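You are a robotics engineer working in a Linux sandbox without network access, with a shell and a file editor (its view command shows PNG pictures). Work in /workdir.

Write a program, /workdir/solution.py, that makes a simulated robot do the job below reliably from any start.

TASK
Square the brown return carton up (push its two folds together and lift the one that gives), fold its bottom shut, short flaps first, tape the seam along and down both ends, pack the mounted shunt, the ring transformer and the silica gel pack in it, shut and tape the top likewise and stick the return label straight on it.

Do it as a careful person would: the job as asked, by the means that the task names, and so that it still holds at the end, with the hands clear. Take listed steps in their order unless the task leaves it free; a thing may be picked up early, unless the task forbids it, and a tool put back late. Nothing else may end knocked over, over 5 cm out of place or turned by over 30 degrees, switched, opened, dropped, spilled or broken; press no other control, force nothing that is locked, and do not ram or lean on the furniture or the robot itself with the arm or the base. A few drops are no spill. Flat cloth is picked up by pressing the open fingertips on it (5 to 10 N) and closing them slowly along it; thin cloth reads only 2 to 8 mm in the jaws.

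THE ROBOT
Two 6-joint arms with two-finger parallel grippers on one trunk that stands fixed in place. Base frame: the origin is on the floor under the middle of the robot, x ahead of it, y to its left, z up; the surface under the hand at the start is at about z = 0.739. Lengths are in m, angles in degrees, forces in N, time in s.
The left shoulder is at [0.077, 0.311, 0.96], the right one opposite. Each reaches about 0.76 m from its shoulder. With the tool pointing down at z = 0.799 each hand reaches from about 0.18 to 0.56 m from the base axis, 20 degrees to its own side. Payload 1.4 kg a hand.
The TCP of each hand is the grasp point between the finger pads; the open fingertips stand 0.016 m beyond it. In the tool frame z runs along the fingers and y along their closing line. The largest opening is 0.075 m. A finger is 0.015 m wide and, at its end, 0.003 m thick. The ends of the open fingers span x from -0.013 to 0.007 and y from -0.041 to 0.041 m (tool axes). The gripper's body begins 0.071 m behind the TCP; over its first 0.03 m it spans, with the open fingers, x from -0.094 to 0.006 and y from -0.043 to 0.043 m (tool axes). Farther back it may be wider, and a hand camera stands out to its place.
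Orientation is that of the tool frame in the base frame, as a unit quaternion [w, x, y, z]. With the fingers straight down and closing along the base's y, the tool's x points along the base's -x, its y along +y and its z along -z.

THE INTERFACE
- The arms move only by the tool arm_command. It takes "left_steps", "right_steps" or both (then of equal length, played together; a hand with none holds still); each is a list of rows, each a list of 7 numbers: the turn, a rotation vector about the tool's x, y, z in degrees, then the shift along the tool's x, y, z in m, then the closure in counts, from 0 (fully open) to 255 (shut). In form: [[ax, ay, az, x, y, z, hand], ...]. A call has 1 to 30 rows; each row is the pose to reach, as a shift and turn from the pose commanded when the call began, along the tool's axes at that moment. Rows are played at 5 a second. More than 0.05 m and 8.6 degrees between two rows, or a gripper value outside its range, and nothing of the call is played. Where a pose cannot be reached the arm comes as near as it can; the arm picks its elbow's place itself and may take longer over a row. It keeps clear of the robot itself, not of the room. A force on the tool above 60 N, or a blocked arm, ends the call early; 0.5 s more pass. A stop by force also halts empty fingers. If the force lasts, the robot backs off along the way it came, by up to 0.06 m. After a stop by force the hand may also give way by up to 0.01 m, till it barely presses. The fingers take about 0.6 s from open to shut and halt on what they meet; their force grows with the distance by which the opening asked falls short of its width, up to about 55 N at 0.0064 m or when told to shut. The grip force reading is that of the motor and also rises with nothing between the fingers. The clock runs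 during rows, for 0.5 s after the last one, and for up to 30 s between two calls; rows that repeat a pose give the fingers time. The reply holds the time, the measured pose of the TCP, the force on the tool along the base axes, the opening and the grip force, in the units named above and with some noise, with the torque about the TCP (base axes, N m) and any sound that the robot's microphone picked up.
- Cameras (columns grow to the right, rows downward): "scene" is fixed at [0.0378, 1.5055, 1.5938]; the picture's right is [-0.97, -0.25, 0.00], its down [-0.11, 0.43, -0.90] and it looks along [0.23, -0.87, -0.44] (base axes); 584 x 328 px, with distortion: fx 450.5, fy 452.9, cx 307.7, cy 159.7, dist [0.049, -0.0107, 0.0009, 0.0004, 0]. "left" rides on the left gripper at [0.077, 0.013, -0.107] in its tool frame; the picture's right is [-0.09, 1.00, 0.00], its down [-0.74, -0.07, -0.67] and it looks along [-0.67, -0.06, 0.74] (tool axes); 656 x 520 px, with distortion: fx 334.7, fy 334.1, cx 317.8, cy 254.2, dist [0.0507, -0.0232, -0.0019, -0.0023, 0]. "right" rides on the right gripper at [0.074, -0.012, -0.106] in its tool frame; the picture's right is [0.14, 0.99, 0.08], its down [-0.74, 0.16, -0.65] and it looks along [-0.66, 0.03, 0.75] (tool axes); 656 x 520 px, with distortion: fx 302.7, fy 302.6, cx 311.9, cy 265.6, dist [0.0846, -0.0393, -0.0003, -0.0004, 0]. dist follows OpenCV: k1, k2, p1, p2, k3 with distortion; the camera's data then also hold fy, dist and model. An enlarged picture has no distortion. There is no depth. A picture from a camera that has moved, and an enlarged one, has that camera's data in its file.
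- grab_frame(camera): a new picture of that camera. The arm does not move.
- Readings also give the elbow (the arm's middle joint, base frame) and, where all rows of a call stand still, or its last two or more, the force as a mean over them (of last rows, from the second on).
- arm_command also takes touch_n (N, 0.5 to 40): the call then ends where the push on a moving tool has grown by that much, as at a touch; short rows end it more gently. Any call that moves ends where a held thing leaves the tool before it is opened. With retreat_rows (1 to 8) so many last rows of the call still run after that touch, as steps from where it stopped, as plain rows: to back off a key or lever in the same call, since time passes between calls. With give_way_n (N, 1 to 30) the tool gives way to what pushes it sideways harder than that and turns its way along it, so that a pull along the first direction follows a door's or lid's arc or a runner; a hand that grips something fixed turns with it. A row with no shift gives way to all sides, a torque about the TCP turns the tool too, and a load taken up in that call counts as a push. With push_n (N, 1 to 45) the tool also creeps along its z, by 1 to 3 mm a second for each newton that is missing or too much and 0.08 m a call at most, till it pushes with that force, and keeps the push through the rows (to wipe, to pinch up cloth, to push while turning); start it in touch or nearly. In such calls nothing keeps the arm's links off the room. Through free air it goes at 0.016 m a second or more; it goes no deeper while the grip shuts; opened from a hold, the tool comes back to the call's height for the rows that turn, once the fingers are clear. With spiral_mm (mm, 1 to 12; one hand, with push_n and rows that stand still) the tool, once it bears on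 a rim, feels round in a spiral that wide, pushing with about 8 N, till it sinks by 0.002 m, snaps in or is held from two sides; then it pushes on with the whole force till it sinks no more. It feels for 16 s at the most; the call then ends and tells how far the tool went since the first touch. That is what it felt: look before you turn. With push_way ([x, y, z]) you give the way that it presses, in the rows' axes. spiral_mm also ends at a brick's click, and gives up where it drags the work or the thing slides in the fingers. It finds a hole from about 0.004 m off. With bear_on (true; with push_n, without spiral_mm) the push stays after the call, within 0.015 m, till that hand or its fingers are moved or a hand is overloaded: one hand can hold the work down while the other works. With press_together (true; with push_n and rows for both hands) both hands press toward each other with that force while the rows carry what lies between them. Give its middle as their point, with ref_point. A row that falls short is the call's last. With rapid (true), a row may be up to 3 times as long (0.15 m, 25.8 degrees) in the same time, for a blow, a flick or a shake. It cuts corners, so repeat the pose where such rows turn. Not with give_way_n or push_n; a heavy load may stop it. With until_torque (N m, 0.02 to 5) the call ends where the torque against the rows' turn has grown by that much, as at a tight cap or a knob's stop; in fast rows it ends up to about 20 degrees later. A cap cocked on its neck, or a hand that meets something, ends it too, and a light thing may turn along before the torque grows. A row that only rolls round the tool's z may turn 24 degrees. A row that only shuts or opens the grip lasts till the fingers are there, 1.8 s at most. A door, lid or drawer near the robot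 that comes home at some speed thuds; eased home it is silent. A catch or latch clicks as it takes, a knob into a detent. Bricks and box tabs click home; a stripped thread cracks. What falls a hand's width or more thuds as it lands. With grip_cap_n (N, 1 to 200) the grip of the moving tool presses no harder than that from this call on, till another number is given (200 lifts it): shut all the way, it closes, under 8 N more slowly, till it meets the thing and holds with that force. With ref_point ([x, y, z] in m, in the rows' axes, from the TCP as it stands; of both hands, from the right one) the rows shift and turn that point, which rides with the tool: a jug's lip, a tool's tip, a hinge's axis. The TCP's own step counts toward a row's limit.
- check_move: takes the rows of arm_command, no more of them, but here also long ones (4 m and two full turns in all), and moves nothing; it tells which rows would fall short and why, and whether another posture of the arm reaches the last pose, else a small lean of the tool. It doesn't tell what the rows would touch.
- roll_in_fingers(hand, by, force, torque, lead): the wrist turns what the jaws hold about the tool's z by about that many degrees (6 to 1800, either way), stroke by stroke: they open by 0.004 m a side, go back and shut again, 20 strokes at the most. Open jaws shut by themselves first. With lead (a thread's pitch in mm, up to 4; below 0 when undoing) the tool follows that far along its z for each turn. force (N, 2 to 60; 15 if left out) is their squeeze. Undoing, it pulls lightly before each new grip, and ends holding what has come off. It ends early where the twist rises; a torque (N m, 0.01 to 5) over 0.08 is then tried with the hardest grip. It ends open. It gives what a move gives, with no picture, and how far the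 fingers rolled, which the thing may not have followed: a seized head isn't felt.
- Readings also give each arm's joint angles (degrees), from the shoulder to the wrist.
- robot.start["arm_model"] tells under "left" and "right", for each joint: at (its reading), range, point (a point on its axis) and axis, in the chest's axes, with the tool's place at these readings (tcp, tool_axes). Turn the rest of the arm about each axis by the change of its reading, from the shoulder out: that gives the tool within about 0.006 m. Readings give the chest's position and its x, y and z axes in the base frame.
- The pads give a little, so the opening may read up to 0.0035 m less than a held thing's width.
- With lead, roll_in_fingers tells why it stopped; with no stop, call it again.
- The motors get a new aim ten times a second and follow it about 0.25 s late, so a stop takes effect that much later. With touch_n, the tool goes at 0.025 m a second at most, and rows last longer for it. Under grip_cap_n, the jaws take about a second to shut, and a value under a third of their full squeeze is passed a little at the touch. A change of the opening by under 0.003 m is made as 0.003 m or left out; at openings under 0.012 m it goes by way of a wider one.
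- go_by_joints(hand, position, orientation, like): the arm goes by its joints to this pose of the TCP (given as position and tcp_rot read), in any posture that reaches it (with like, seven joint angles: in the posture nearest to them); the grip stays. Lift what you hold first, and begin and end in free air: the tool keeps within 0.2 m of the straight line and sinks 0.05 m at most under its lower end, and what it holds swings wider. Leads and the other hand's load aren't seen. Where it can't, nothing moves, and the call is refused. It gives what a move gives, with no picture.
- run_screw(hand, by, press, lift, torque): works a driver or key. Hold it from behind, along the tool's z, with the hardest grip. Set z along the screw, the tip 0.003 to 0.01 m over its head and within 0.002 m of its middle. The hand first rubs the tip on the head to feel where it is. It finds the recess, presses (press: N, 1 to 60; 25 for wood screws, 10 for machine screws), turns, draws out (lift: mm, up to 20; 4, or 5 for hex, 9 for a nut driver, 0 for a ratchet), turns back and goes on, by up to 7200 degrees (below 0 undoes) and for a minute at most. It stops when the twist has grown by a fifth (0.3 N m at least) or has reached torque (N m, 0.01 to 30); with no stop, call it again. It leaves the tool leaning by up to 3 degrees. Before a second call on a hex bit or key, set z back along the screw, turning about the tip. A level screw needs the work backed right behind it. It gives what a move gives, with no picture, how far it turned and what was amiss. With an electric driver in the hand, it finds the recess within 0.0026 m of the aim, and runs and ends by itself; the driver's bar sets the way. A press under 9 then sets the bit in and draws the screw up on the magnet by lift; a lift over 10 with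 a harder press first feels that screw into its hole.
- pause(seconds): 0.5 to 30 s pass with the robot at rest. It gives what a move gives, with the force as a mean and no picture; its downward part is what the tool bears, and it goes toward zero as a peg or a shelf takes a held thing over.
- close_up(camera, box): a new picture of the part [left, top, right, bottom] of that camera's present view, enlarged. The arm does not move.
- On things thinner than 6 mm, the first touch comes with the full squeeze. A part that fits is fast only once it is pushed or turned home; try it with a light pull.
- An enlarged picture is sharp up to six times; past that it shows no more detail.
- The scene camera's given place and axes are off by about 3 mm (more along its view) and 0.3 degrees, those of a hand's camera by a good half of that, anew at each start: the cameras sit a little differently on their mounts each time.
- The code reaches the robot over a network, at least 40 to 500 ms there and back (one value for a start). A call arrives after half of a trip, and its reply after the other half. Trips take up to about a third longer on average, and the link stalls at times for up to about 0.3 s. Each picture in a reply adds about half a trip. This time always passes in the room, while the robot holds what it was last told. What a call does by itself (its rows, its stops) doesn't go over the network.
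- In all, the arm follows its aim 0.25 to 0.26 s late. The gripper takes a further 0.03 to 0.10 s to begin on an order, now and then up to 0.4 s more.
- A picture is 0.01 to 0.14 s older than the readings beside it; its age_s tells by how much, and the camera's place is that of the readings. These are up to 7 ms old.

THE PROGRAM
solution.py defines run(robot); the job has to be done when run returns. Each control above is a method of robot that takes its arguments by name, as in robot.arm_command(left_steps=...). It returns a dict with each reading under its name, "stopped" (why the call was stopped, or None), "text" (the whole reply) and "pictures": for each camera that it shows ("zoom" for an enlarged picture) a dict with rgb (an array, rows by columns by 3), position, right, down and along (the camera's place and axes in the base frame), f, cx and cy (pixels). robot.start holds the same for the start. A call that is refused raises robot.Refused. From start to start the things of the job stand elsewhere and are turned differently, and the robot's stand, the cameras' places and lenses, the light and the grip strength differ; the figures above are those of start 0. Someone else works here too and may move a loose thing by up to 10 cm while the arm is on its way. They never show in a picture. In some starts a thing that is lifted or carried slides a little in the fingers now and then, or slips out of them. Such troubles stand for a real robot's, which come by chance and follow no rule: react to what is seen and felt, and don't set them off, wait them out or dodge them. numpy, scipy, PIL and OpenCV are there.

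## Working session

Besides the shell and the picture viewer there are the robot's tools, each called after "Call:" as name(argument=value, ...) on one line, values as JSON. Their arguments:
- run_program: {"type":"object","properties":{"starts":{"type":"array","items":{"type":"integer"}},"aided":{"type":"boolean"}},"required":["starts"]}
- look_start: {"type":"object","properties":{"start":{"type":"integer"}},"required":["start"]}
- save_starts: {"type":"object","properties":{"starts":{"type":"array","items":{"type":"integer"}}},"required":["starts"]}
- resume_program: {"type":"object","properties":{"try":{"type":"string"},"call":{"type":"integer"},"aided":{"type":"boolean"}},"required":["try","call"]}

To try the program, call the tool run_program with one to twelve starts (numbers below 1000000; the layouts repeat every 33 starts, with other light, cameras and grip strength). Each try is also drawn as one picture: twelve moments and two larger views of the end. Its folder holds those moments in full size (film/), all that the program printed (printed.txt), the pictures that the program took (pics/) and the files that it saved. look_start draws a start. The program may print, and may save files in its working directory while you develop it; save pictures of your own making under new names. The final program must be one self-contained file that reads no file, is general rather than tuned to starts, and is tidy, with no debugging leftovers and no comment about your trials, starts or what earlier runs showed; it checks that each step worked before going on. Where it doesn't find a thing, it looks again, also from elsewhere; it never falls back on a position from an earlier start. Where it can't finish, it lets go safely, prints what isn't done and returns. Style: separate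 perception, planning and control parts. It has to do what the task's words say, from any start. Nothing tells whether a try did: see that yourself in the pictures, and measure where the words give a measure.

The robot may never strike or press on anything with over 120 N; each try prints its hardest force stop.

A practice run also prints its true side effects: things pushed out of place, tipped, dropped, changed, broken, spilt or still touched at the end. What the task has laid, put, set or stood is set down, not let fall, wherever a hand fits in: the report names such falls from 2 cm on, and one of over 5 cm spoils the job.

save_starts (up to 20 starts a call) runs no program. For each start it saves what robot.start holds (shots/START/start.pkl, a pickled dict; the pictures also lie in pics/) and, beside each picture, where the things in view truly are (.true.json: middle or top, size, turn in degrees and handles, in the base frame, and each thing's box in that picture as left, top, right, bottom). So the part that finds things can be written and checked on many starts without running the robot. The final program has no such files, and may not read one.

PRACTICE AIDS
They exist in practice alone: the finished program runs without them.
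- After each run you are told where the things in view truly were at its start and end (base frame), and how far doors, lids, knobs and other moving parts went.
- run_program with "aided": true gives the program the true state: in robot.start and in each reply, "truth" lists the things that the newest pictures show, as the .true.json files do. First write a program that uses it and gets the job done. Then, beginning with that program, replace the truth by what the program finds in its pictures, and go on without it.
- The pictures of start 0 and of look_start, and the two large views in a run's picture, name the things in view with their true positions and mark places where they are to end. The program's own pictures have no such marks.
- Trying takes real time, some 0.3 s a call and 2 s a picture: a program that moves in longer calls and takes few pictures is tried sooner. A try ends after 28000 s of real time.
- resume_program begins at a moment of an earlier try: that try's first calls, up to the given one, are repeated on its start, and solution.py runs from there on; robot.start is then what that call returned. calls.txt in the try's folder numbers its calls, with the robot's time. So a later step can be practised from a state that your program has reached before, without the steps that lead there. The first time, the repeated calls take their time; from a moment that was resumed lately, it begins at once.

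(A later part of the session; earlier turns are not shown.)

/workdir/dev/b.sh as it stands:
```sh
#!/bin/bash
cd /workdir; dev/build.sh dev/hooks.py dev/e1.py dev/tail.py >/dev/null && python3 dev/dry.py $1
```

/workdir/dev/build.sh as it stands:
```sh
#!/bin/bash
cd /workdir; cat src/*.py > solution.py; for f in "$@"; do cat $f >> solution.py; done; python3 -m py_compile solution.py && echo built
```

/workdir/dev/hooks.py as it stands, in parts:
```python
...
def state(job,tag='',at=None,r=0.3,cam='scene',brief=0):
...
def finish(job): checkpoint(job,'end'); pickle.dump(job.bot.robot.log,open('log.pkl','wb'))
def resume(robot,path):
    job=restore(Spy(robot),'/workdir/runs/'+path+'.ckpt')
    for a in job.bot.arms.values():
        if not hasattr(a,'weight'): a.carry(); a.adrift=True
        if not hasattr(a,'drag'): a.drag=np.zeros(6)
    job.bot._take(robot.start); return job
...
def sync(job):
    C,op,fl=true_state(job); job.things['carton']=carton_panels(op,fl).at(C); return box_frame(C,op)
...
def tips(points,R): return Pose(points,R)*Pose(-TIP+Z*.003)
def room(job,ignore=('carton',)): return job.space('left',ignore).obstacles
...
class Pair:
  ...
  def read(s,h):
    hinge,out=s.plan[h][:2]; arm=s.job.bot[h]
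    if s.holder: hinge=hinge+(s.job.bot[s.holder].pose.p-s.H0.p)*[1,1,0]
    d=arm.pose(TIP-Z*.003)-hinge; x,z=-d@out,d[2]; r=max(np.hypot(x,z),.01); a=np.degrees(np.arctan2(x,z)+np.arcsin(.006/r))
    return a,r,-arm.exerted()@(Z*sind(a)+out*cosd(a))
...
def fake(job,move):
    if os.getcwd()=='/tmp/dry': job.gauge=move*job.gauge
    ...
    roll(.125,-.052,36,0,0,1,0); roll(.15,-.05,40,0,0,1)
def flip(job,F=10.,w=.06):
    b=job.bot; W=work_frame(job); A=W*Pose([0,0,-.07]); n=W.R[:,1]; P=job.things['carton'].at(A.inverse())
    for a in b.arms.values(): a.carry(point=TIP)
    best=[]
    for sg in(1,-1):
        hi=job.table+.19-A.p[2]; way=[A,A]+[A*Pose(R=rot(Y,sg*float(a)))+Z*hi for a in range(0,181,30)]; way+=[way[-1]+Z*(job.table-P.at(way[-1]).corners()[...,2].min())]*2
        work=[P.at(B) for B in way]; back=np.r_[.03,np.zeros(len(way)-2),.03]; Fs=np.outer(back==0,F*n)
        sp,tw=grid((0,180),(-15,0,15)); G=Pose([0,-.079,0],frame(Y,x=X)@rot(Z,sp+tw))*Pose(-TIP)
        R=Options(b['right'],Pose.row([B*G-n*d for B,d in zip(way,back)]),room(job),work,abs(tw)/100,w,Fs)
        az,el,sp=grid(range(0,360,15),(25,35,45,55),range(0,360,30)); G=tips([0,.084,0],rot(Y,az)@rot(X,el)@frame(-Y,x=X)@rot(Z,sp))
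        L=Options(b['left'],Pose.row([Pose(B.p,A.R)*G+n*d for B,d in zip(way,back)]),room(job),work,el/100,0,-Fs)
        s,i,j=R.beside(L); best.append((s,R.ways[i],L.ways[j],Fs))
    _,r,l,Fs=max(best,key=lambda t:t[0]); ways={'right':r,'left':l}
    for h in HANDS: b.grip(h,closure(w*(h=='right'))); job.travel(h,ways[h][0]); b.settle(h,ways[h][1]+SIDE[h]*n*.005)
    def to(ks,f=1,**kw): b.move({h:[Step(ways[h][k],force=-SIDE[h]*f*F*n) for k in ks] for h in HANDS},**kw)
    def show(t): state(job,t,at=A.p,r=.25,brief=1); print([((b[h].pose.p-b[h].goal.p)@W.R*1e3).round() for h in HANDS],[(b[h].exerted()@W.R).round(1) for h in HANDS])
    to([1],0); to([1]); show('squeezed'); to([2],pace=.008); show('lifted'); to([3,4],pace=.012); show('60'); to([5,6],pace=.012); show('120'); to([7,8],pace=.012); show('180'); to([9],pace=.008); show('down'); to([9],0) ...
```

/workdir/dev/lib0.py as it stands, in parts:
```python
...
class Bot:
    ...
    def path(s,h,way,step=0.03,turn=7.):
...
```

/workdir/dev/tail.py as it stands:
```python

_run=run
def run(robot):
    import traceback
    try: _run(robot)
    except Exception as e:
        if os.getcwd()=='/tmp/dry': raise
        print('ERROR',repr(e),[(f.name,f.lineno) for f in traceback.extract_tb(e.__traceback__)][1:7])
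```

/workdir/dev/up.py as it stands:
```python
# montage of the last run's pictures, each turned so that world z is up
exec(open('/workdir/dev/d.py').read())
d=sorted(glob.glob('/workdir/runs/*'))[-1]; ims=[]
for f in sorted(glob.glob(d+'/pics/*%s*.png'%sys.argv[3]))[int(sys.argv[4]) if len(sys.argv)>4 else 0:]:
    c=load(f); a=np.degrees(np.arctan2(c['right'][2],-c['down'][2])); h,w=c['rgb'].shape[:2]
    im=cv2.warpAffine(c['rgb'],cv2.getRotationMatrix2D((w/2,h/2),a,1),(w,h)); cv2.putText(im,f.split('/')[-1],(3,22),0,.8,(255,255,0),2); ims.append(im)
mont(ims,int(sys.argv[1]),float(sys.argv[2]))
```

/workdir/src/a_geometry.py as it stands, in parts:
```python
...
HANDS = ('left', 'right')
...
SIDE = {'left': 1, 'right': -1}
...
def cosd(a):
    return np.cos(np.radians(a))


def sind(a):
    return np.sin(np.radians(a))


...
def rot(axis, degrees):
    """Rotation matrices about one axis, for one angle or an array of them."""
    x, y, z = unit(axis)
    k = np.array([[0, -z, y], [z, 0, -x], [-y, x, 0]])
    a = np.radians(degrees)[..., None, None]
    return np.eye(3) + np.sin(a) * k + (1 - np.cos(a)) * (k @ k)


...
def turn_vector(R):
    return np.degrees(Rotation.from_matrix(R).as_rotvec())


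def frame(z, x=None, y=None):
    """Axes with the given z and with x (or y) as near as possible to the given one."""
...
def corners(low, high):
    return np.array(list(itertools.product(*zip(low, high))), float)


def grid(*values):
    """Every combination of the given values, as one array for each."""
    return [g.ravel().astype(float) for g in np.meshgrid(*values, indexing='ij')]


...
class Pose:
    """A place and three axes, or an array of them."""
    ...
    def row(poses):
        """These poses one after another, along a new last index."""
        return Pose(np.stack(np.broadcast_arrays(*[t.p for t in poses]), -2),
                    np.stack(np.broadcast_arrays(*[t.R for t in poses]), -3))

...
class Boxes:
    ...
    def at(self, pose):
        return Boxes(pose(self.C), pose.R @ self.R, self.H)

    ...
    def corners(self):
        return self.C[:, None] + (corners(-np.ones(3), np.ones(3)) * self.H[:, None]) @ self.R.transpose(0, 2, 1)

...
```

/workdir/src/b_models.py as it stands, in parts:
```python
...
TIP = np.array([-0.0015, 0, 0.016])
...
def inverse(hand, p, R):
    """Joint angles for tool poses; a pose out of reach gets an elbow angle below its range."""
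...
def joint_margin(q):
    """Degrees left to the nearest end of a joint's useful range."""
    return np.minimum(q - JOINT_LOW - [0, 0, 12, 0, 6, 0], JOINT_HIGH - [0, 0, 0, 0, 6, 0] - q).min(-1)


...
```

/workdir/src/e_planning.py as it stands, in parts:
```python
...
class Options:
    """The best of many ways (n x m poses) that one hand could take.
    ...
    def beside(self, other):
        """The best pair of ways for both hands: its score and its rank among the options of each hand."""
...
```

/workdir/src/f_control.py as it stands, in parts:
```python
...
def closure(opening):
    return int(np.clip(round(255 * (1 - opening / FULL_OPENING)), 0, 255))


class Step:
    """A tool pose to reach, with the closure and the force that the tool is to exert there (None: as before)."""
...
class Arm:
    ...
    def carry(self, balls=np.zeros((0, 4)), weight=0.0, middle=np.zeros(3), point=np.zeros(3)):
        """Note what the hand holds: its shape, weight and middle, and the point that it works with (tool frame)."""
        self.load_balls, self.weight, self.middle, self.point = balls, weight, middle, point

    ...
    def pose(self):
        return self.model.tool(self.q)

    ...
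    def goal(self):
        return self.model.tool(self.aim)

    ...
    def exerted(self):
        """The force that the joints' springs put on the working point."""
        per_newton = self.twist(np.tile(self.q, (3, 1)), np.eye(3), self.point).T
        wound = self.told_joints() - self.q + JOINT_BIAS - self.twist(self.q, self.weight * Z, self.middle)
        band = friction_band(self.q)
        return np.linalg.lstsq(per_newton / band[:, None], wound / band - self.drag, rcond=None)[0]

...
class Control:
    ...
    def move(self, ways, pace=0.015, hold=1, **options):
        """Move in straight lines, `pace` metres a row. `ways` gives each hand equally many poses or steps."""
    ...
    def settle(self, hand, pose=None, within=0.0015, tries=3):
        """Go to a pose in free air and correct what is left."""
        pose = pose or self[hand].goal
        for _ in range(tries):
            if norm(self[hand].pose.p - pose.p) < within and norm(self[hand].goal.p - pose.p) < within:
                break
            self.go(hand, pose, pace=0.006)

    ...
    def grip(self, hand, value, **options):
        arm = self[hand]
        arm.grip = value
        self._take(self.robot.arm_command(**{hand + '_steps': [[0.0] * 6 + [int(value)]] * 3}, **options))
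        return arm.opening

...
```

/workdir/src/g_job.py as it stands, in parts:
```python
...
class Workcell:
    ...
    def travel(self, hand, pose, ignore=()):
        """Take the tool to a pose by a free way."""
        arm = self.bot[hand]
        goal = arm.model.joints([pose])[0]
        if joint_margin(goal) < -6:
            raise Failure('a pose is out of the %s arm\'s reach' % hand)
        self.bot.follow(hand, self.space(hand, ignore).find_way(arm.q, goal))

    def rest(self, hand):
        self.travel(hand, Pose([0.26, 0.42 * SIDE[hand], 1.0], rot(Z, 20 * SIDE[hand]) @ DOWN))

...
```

```bash
cd /workdir && cat > dev/t.py <<'E'
exec(open('/workdir/dev/d.py').read())
th=np.arange(0,360,15.); la=np.arange(-50,51,10.)
def M(p,hd):
    t,l=grid(th,la); T=Pose(p,rot(Z,float(hd))@rot(X,t)@rot(Z,l)@frame(X,x=Y))*Pose(-TIP); return inverse('right',T.p,T.R).reshape(len(th),len(la),6)
for x,y in((.42,0),(.47,0)):
 for hd,d in((30,.079),(58,.079),(75,.079),(90,.079),(110,.079),(60,.114),(90,.114),(120,.114),(148,.114)):
    p=np.array([x-d*cosd(hd),y-d*sind(hd),.74]); Q={h:M(p+Z*h,hd) for h in(.11,.2,.08)}; res=[]
    for total in(12,6):
      best=[]
      for i0 in range(24):
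        for s in(1,-1):
            seq=[Q[.11][i0]]+[Q[.2][(i0+s*k)%24] for k in range(total+1)]+[Q[.08][(i0+s*total)%24]]
            v=joint_margin(seq[0]); path=[[j] for j in range(len(la))]
            for a,b in zip(seq,seq[1:]):
                ok=(np.abs(a[:,None]-b).max(2)<40)&(np.abs(la[:,None]-la)<=20); c=np.where(ok,v[:,None],-99); path=[path[i]+[j] for j,i in enumerate(c.argmax(0))]; v=np.minimum(c.max(0),joint_margin(b))
            best.append((round(v.max()),th[i0],s,la[path[v.argmax()]].astype(int)[[0,len(seq)//2,-1]].tolist()))
      res.append(max(best))
    print(x,hd,d,*[[float(a) if np.isscalar(a) else a for a in r] for r in res])
E
python3 dev/t.py
```

```text
0.42 30 0.079 [-12.0, 330.0, -1.0, [50, 30, -40]] [30.0, 330.0, -1.0, [50, 30, 40]]
0.42 58 0.079 [-7.0, 210.0, 1.0, [50, 20, -50]] [26.0, 300.0, -1.0, [50, 40, 50]]
0.42 75 0.079 [5.0, 30.0, -1.0, [-50, 0, 50]] [18.0, 210.0, 1.0, [50, 10, 30]]
0.42 90 0.079 [-2.0, 330.0, 1.0, [0, -50, -20]] [15.0, 120.0, -1.0, [-40, -40, -20]]
0.42 110 0.079 [-49.0, 345.0, 1.0, [-30, -50, 0]] [2.0, 0.0, 1.0, [-30, -50, -50]]
0.42 60 0.114 [-10.0, 225.0, 1.0, [50, 10, -40]] [20.0, 225.0, 1.0, [50, 20, 50]]
0.42 90 0.114 [-7.0, 315.0, 1.0, [0, -50, -40]] [12.0, 120.0, -1.0, [-30, -50, -50]]
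0.42 120 0.114 [-73.0, 240.0, -1.0, [10, 10, -50]] [-24.0, 90.0, -1.0, [-50, -50, -50]]
0.42 148 0.114 [-95.0, 345.0, 1.0, [-30, -40, 0]] [-77.0, 90.0, -1.0, [-50, -40, -50]]
0.47 30 0.079 [-6.0, 0.0, -1.0, [50, 0, 50]] [37.0, 225.0, 1.0, [30, 30, 50]]
0.47 58 0.079 [1.0, 30.0, -1.0, [-40, 0, 40]] [33.0, 210.0, 1.0, [50, 30, 50]]
0.47 75 0.079 [12.0, 30.0, -1.0, [-40, 0, 50]] [24.0, 210.0, 1.0, [50, 20, 40]]
0.47 90 0.079 [-3.0, 330.0, 1.0, [0, -50, -10]] [15.0, 15.0, 1.0, [-20, -50, -50]]
0.47 110 0.079 [-50.0, 315.0, 1.0, [-40, -50, -30]] [-10.0, 90.0, -1.0, [-50, -50, -50]]
0.47 60 0.114 [-1.0, 210.0, 1.0, [50, 10, -50]] [24.0, 210.0, 1.0, [50, 20, 30]]
0.47 90 0.114 [-8.0, 315.0, 1.0, [0, -50, -30]] [13.0, 15.0, 1.0, [-30, -50, -50]]
0.47 120 0.114 [-76.0, 240.0, -1.0, [10, -20, -40]] [-49.0, 240.0, -1.0, [50, 50, 50]]
0.47 148 0.114 [-99.0, 345.0, 1.0, [-50, -50, 20]] [-94.0, 240.0, -1.0, [20, 10, 30]]
```

```bash
cd /workdir && python3 - <<'E'
s=open('dev/hooks.py').read()
a=s.index("def flip(")
s=s[:a]+'''def flip(job,sg,F=10.,w=.06):
    b=job.bot; B=sync(job); n=B.R[:,2]*np.sign(B.R[1,2]); A=Pose(B.p,frame(Z,y=n)); n=A.R[:,1]; P=job.things['carton'].at(A.inverse())
    for a in b.arms.values(): a.carry(point=TIP)
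    ss=np.array([0,0,0,.17,.33,.5,.67,.83,1,1,1]); up=[0,0]+[.025]*7+[0,0]; back=np.r_[.03,np.zeros(9),.03]
    way=[A*Pose(R=rot(Y,sg*90*s)) for s in ss]; way=[T+Z*(job.table+u-P.at(T).corners()[...,2].min()) for T,u in zip(way,up)]
    work=[P.at(B) for B in way]; Fs=np.outer(back==0,F*n)
    th,l0,l1=grid(range(0,360,15),range(-40,41,10),range(-40,41,10)); G=lambda s: tips([0,-.084,0],rot(Y,th)@frame(Y,x=X)@rot(Y,l0+s*(l1-l0)))
    R=Options(b['right'],Pose.row([B*G(s)-n*d for B,d,s in zip(way,back,ss)]),room(job),work,(abs(l0)+abs(l1)+abs(l0-l1))/300,w,Fs,bare=.02)
    az,el,sp=grid(range(0,360,15),(25,35,45,55),range(0,360,30)); G=tips([0,.084,0],rot(Y,az)@rot(X,el)@frame(-Y,x=X)@rot(Z,sp))
    L=Options(b['left'],Pose.row([Pose(B.p,A.R)*G+n*d for B,d in zip(way,back)]),room(job),work,el/100,0,-Fs,bare=.02)
    s,i,j=R.beside(L); ways={'right':R.ways[i],'left':L.ways[j]}; k=R.index[i]; print('DBG',th[k],l0[k],l1[k],el[L.index[j]])
    for h in HANDS: b.grip(h,closure(w*(h=='right'))); job.travel(h,ways[h][0]); b.settle(h,ways[h][1]+SIDE[h]*n*.005)
    def to(ks,f=1,**kw): b.move({h:[Step(ways[h][k],force=-SIDE[h]*f*F*n) for k in ks] for h in HANDS},**kw)
    def show(t): state(job,t,at=A.p,r=.25,brief=1); print(turn_vector(A.R.T@sync(job).R@B.R.T@A.R).round(1),*[((b[h].pose.p-b[h].goal.p)@A.R*1e3).round() for h in HANDS],*[(b[h].exerted()@A.R).round(1) for h in HANDS])
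    to([1],0); to([1]); show('squeezed'); to([2],pace=.008); show('lifted'); to([3,4,5],pace=.012); show('45'); to([6,7,8],pace=.012); show('90'); to([9],pace=.006); show('down'); to([9],0); to([10],0); show('free'); fake(job,way[-1]*A.inverse())
'''
open('dev/hooks.py','w').write(s)
E
cat > dev/e1.py <<'E'
def run(robot):
    job=resume(robot,'047_start9/end'); b=job.bot; state(job)
    flip(job,-1); flip(job,-1)
    for h in HANDS: sync(job); job.rest(h)
    state(job); finish(job)
E
dev/b.sh
```

```text
DBG pair [13. 43.  9.] [16. 59. 18.] 0.082
DBG 135.0 20.0 30.0 35.0
DBG pair [10. 21.  9.] [14. 52. 18.] 0.072
DBG 150.0 20.0 30.0 35.0
DRY OK t=94
```

Call:
resume_program(try="047_start9", call=315, aided=true)

```text
start 9: the program ran to its end; ended at 792 s after 54 calls; force stops 0; side effects: none; picture: runs/048_start9/film.png
truly, at the start (base frame, m): brown return carton middle [0.489, 0.125, 0.747], turned -80.0 degrees; mounted shunt middle [0.491, 0.417, 0.76], turned -88.0 degrees; brown return carton inside top [0.441, 0.117, 0.824], turned -80.0 degrees; ring transformer middle [0.707, 0.185, 0.764], turned -98.0 degrees; silica gel pack middle [0.705, 0.329, 0.761], turned 49.0 degrees; return label middle [0.583, -0.429, 0.821], turned -127.0 degrees; brown return carton back bottom flap middle [0.423, -0.038, 0.757], turned to 0.0 degrees (shut 90.0, open 0.0); brown return carton left bottom flap middle [0.395, 0.145, 0.754], turned to 0.0 degrees (shut 90.0, open 0.0); brown return carton front bottom flap middle [0.397, 0.109, 0.747], turned to 0.0 degrees (shut 90.0, open 0.0); brown return carton back wall middle [0.515, -0.022, 0.757], turned to 178.0 degrees (shut 90.0, open 0.0); brown return carton left wall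 middle [0.483, 0.16, 0.754], turned to 2.0 degrees (shut 90.0, open 0.0); brown return carton left top flap middle [0.572, 0.175, 0.754], turned to 0.0 degrees (shut 90.0, open 0.0); brown return carton back top flap middle [0.608, -0.006, 0.757], turned to 0.0 degrees (shut 90.0, open 0.0); brown return carton front top flap middle [0.582, 0.142, 0.747], turned to 0.0 degrees (shut 90.0, open 0.0); red tape gun middle [0.594, -0.266, 0.775], turned -14.0 degrees
truly, at the end (base frame, m): brown return carton middle [0.511, -0.11, 0.747], turned -45.0 degrees; mounted shunt middle [0.491, 0.417, 0.76], turned -88.0 degrees; brown return carton inside top [0.476, -0.145, 0.824], turned -45.0 degrees; ring transformer middle [0.707, 0.185, 0.764], turned -98.0 degrees; silica gel pack middle [0.705, 0.329, 0.761], turned 49.0 degrees; return label middle [0.583, -0.429, 0.821], turned -127.0 degrees; red tape gun middle [0.437, -0.321, 0.775], turned 95.0 degrees; brown return carton back bottom flap middle [0.476, -0.154, 0.863], turned to 90.3 degrees (shut 90.0, open 0.0); brown return carton right bottom flap middle [0.531, -0.199, 0.826], turned to 93.2 degrees (shut 90.0, open 0.0); brown return carton left bottom flap middle [0.425, -0.096, 0.823], turned to 91.3 degrees (shut 90.0, open 0.0); brown return carton front bottom flap middle [0.472, -0.149, 0.786], turned to 90.3 degrees (shut 90.0, open 0.0); brown return carton back wall middle [0.516, -0.114, 0.901], turned to 92.5 degrees (shut 90.0, open 0.0); label feeder middle [0.603, -0.445, 0.783], turned -127.0 degrees; brown return carton right wall middle [0.593, -0.191, 0.824], turned to 87.5 degrees (shut 90.0, open 0.0)
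truly, parts that move: brown return carton back bottom flap turns from 90 (shut) to 0 (open) degrees: 0 at the start, 0 to 90.4 on the way, 90.3 at the end; brown return carton left bottom flap turns from 90 (shut) to 0 (open) degrees: 0 at the start, 0 to 92.8 on the way, 91.3 at the end; brown return carton front bottom flap turns from 90 (shut) to 0 (open) degrees: 0 at the start, 0 to 90.4 on the way, 90.3 at the end; brown return carton back wall turns from 90 (shut) to 0 (open) degrees: 178 at the start, 92.5 to 178 on the way, 92.5 at the end; brown return carton left wall turns from 90 (shut) to 0 (open) degrees: 2 at the start, 2 to 87.5 on the way, 87.5 at the end; brown return carton left top flap turns from 90 (shut) to 0 (open) degrees: 0 at the start, -0.3 to 0 on the way, -0.3 at the end; brown return carton back top flap turns from 90 (shut) to 0 (open) degrees: 0 at the start, -1.5 to 2.8 on the way, 1.4 at the end; brown return carton front top flap turns from 90 (shut) to 0 (open) degrees: 0 at the start, 0 to 17.7 on the way, 8.2 at the end
STATE  [0.413, -0.062, 0.877] -32.0 90 Fb=90.3 Lb=92.7 Lt=0.0 Bw=92.5 Lw=87.5
DBG pair [13. 43.  9.] [15. 71. 20.] 0.08
DBG 135.0 20.0 30.0 35.0
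STATE squeezed [0.413, -0.062, 0.877] -32.0 90 Bb=90.4 Fb=90.3 Bt=0.2[-0.1 -0.1 -0. ] [ 0. -2. -1.] [-0.  1.  1.] [ 0.6 -8.7 -0.2] [ 0.1  7.4 -0.1]
STATE lifted [0.414, -0.063, 0.896] -29.0 93 Bb=90.4 Fb=90.3 Bt=0.2[-3.2 -0.1  2.3] [-0. -2. -3.] [ 1.  0. -3.] [ 1.2 -8.   0.2] [0.  7.3 0.5]
STATE 45 [0.455, -0.112, 0.877] -9.0 90 Bb=90.4 Fb=90.3 Bt=0.3[ 0.1  0.  22.9] [ -5. -34.   1.] [-2. 21. 31.] [1.1 0.8 0.5] [ 0.3  1.4 -0. ]
STATE 90 [0.46, -0.112, 0.877] -15.0 90 Bb=90.4 Fb=90.3 Bt=0.5[-0.   0.1 16.4] [ -5. -31.   4.] [-14.  43.  78.] [-0.2 -2.1 -0.2] [ 2.   3.7 -4.2]
STATE down [0.465, -0.11, 0.877] -18.0 90 Bb=90.4 Fb=90.3 Bt=2.1[-0.  0. 14.] [ -5. -27.   3.] [-11.  48. 106.] [ 1.3 -3.2 -0.5] [ 3.5  7.4 -7.2]
STATE free [0.455, -0.143, 0.873] -18.0 87 Bb=90.4 Fb=90.3 Bt=-1.5 Ft=17.7[ 3.   0.4 14.1] [0. 3. 3.] [  2.  38. 101.] [ 0.1 -1.  -0.3] [  4.    4.6 -10.7]
DBG pair [ 7. 28.  7.] [16. 60. 22.] 0.08
DBG 120.0 30.0 30.0 25.0
STATE squeezed [0.457, -0.144, 0.877] -18.0 90 Bb=90.3 Fb=90.3 Bt=-1.1[-2.9  0.  -0.7] [-2. -2. -4.] [ 0.  2. -0.] [-0.5 -8.7  0.6] [0.2 7.7 1.3]
STATE lifted [0.457, -0.144, 0.877] -18.0 90 Bb=90.3 Fb=90.3 Bt=-1.1[-2.9 -0.  -0.5] [-1. -2. -4.] [ 0.  2. -3.] [-2.1 -7.5  1.1] [-0.6  6.2  1.7]
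STATE 45 [0.455, -0.143, 0.889] -20.0 90 Bb=90.3 Fb=90.3 Bt=0.5[-3.4 -6.6 -2.3] [ 0. -2. -2.] [-10.   5.   2.] [-0.1 -8.5  0.6] [ 2.  10.1 -1.1]
STATE 90 [0.475, -0.144, 0.877] -19.0 90 Bb=90.3 Fb=90.3 Bt=0.7[-2.8  0.  -1.2] [12. 17. 39.] [-5. 23. 71.] [ -4.  -14.7  -6. ] [ 9.6 15.8 -8.2]
STATE down [0.49, -0.147, 0.877] -15.0 90 Bb=90.3 Fb=90.3 Bt=2.3[-2.9 -0.1  2. ] [0. 3. 4.] [17. 19. 99.] [  3.3 -11.4  -0.1] [ 2.4 10.6 -8.8]
STATE free [0.484, -0.17, 0.873] -15.0 80 Bb=90.3 Fb=90.3 Bt=1.4 Ft=8.2[6.6 0.1 2.2] [1. 3. 3.] [20. 13. 93.] [-0.3 -0.8 -0.2] [-0.1 -1.  -9.1]
STATE  [0.511, -0.11, 0.747] -45.0 0 Bb=90.3 Fb=90.3 Lb=91.3 Rb=93.2 Bw=92.5 Rw=87.5
CHECKPOINT end call 369 t 791.4
```

```bash
cd /workdir && head -7 runs/048_start9/printed.txt; python3 dev/up.py 5 .6 zoom
```

```text
STATE  [0.413, -0.062, 0.877] -32.0 90 Fb=90.3 Lb=92.7 Lt=0.0 Bw=92.5 Lw=87.5
DBG pair [13. 43.  9.] [15. 71. 20.] 0.08
DBG 135.0 20.0 30.0 35.0
STATE squeezed [0.413, -0.062, 0.877] -32.0 90 Bb=90.4 Fb=90.3 Bt=0.2[-0.1 -0.1 -0. ] [ 0. -2. -1.] [-0.  1.  1.] [ 0.6 -8.7 -0.2] [ 0.1  7.4 -0.1]
STATE lifted [0.414, -0.063, 0.896] -29.0 93 Bb=90.4 Fb=90.3 Bt=0.2[-3.2 -0.1  2.3] [-0. -2. -3.] [ 1.  0. -3.] [ 1.2 -8.   0.2] [0.  7.3 0.5]
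STATE 45 [0.455, -0.112, 0.877] -9.0 90 Bb=90.4 Fb=90.3 Bt=0.3[ 0.1  0.  22.9] [ -5. -34.   1.] [-2. 21. 31.] [1.1 0.8 0.5] [ 0.3  1.4 -0. ]
STATE 90 [0.46, -0.112, 0.877] -15.0 90 Bb=90.4 Fb=90.3 Bt=0.5[-0.   0.1 16.4] [ -5. -31.   4.] [-14.  43.  78.] [-0.2 -2.1 -0.2] [ 2.   3.7 -4.2]
```

View /workdir/dev/m.png

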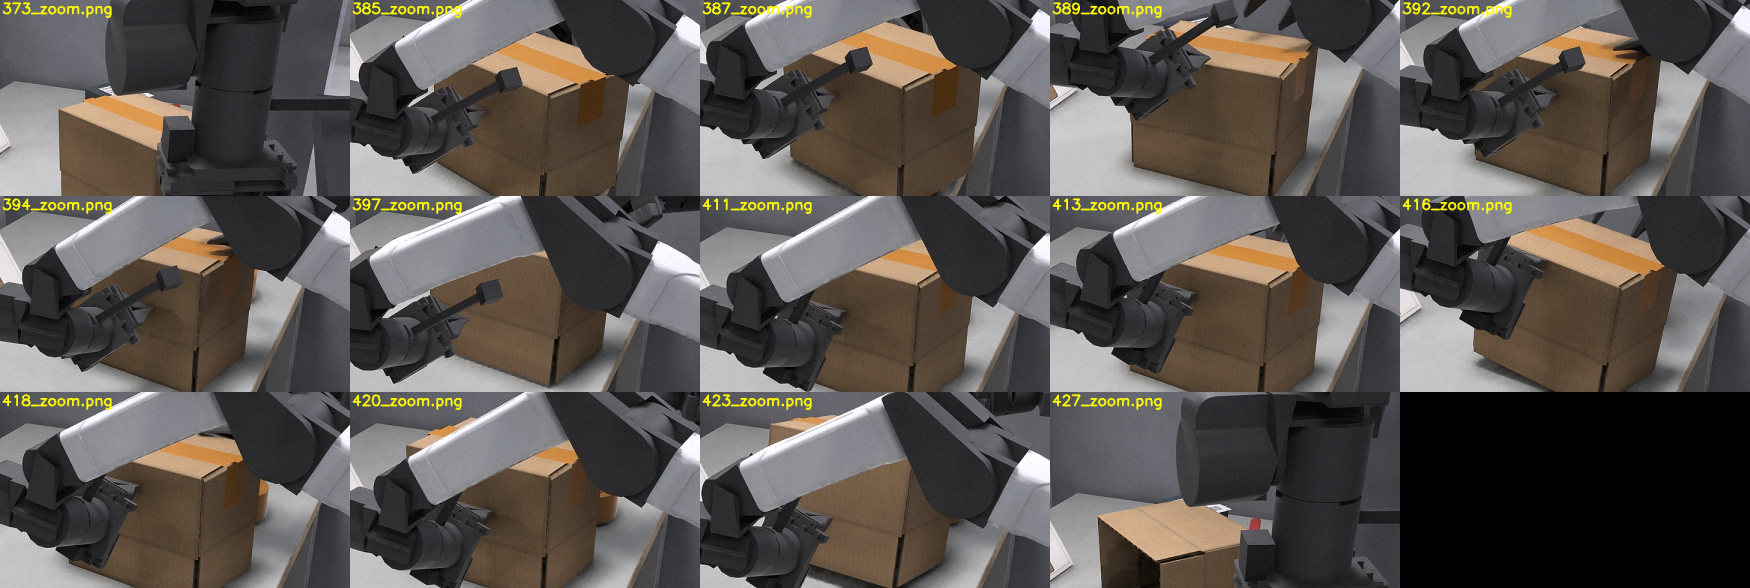

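```bash
cd /workdir && wc -l src/*.py dev/*.py
```

```text
   187 src/a_geometry.py
   162 src/b_models.py
   253 src/c_vision.py
   118 src/e_planning.py
   264 src/f_control.py
    70 src/g_job.py
    19 dev/an1.py
    15 dev/an2.py
    28 dev/cal.py
    43 dev/cal2.py
    27 dev/cal3.py
    31 dev/d.py
    40 dev/dry.py
    21 dev/dv.py
     5 dev/e1.py
    22 dev/e2.py
   276 dev/hooks.py
    18 dev/kin0.py
   208 dev/lib0.py
    14 dev/mont.py
    11 dev/montage.py
    18 dev/t.py
     8 dev/tail.py
     7 dev/up.py
   115 dev/vis.py
  1980 total
```

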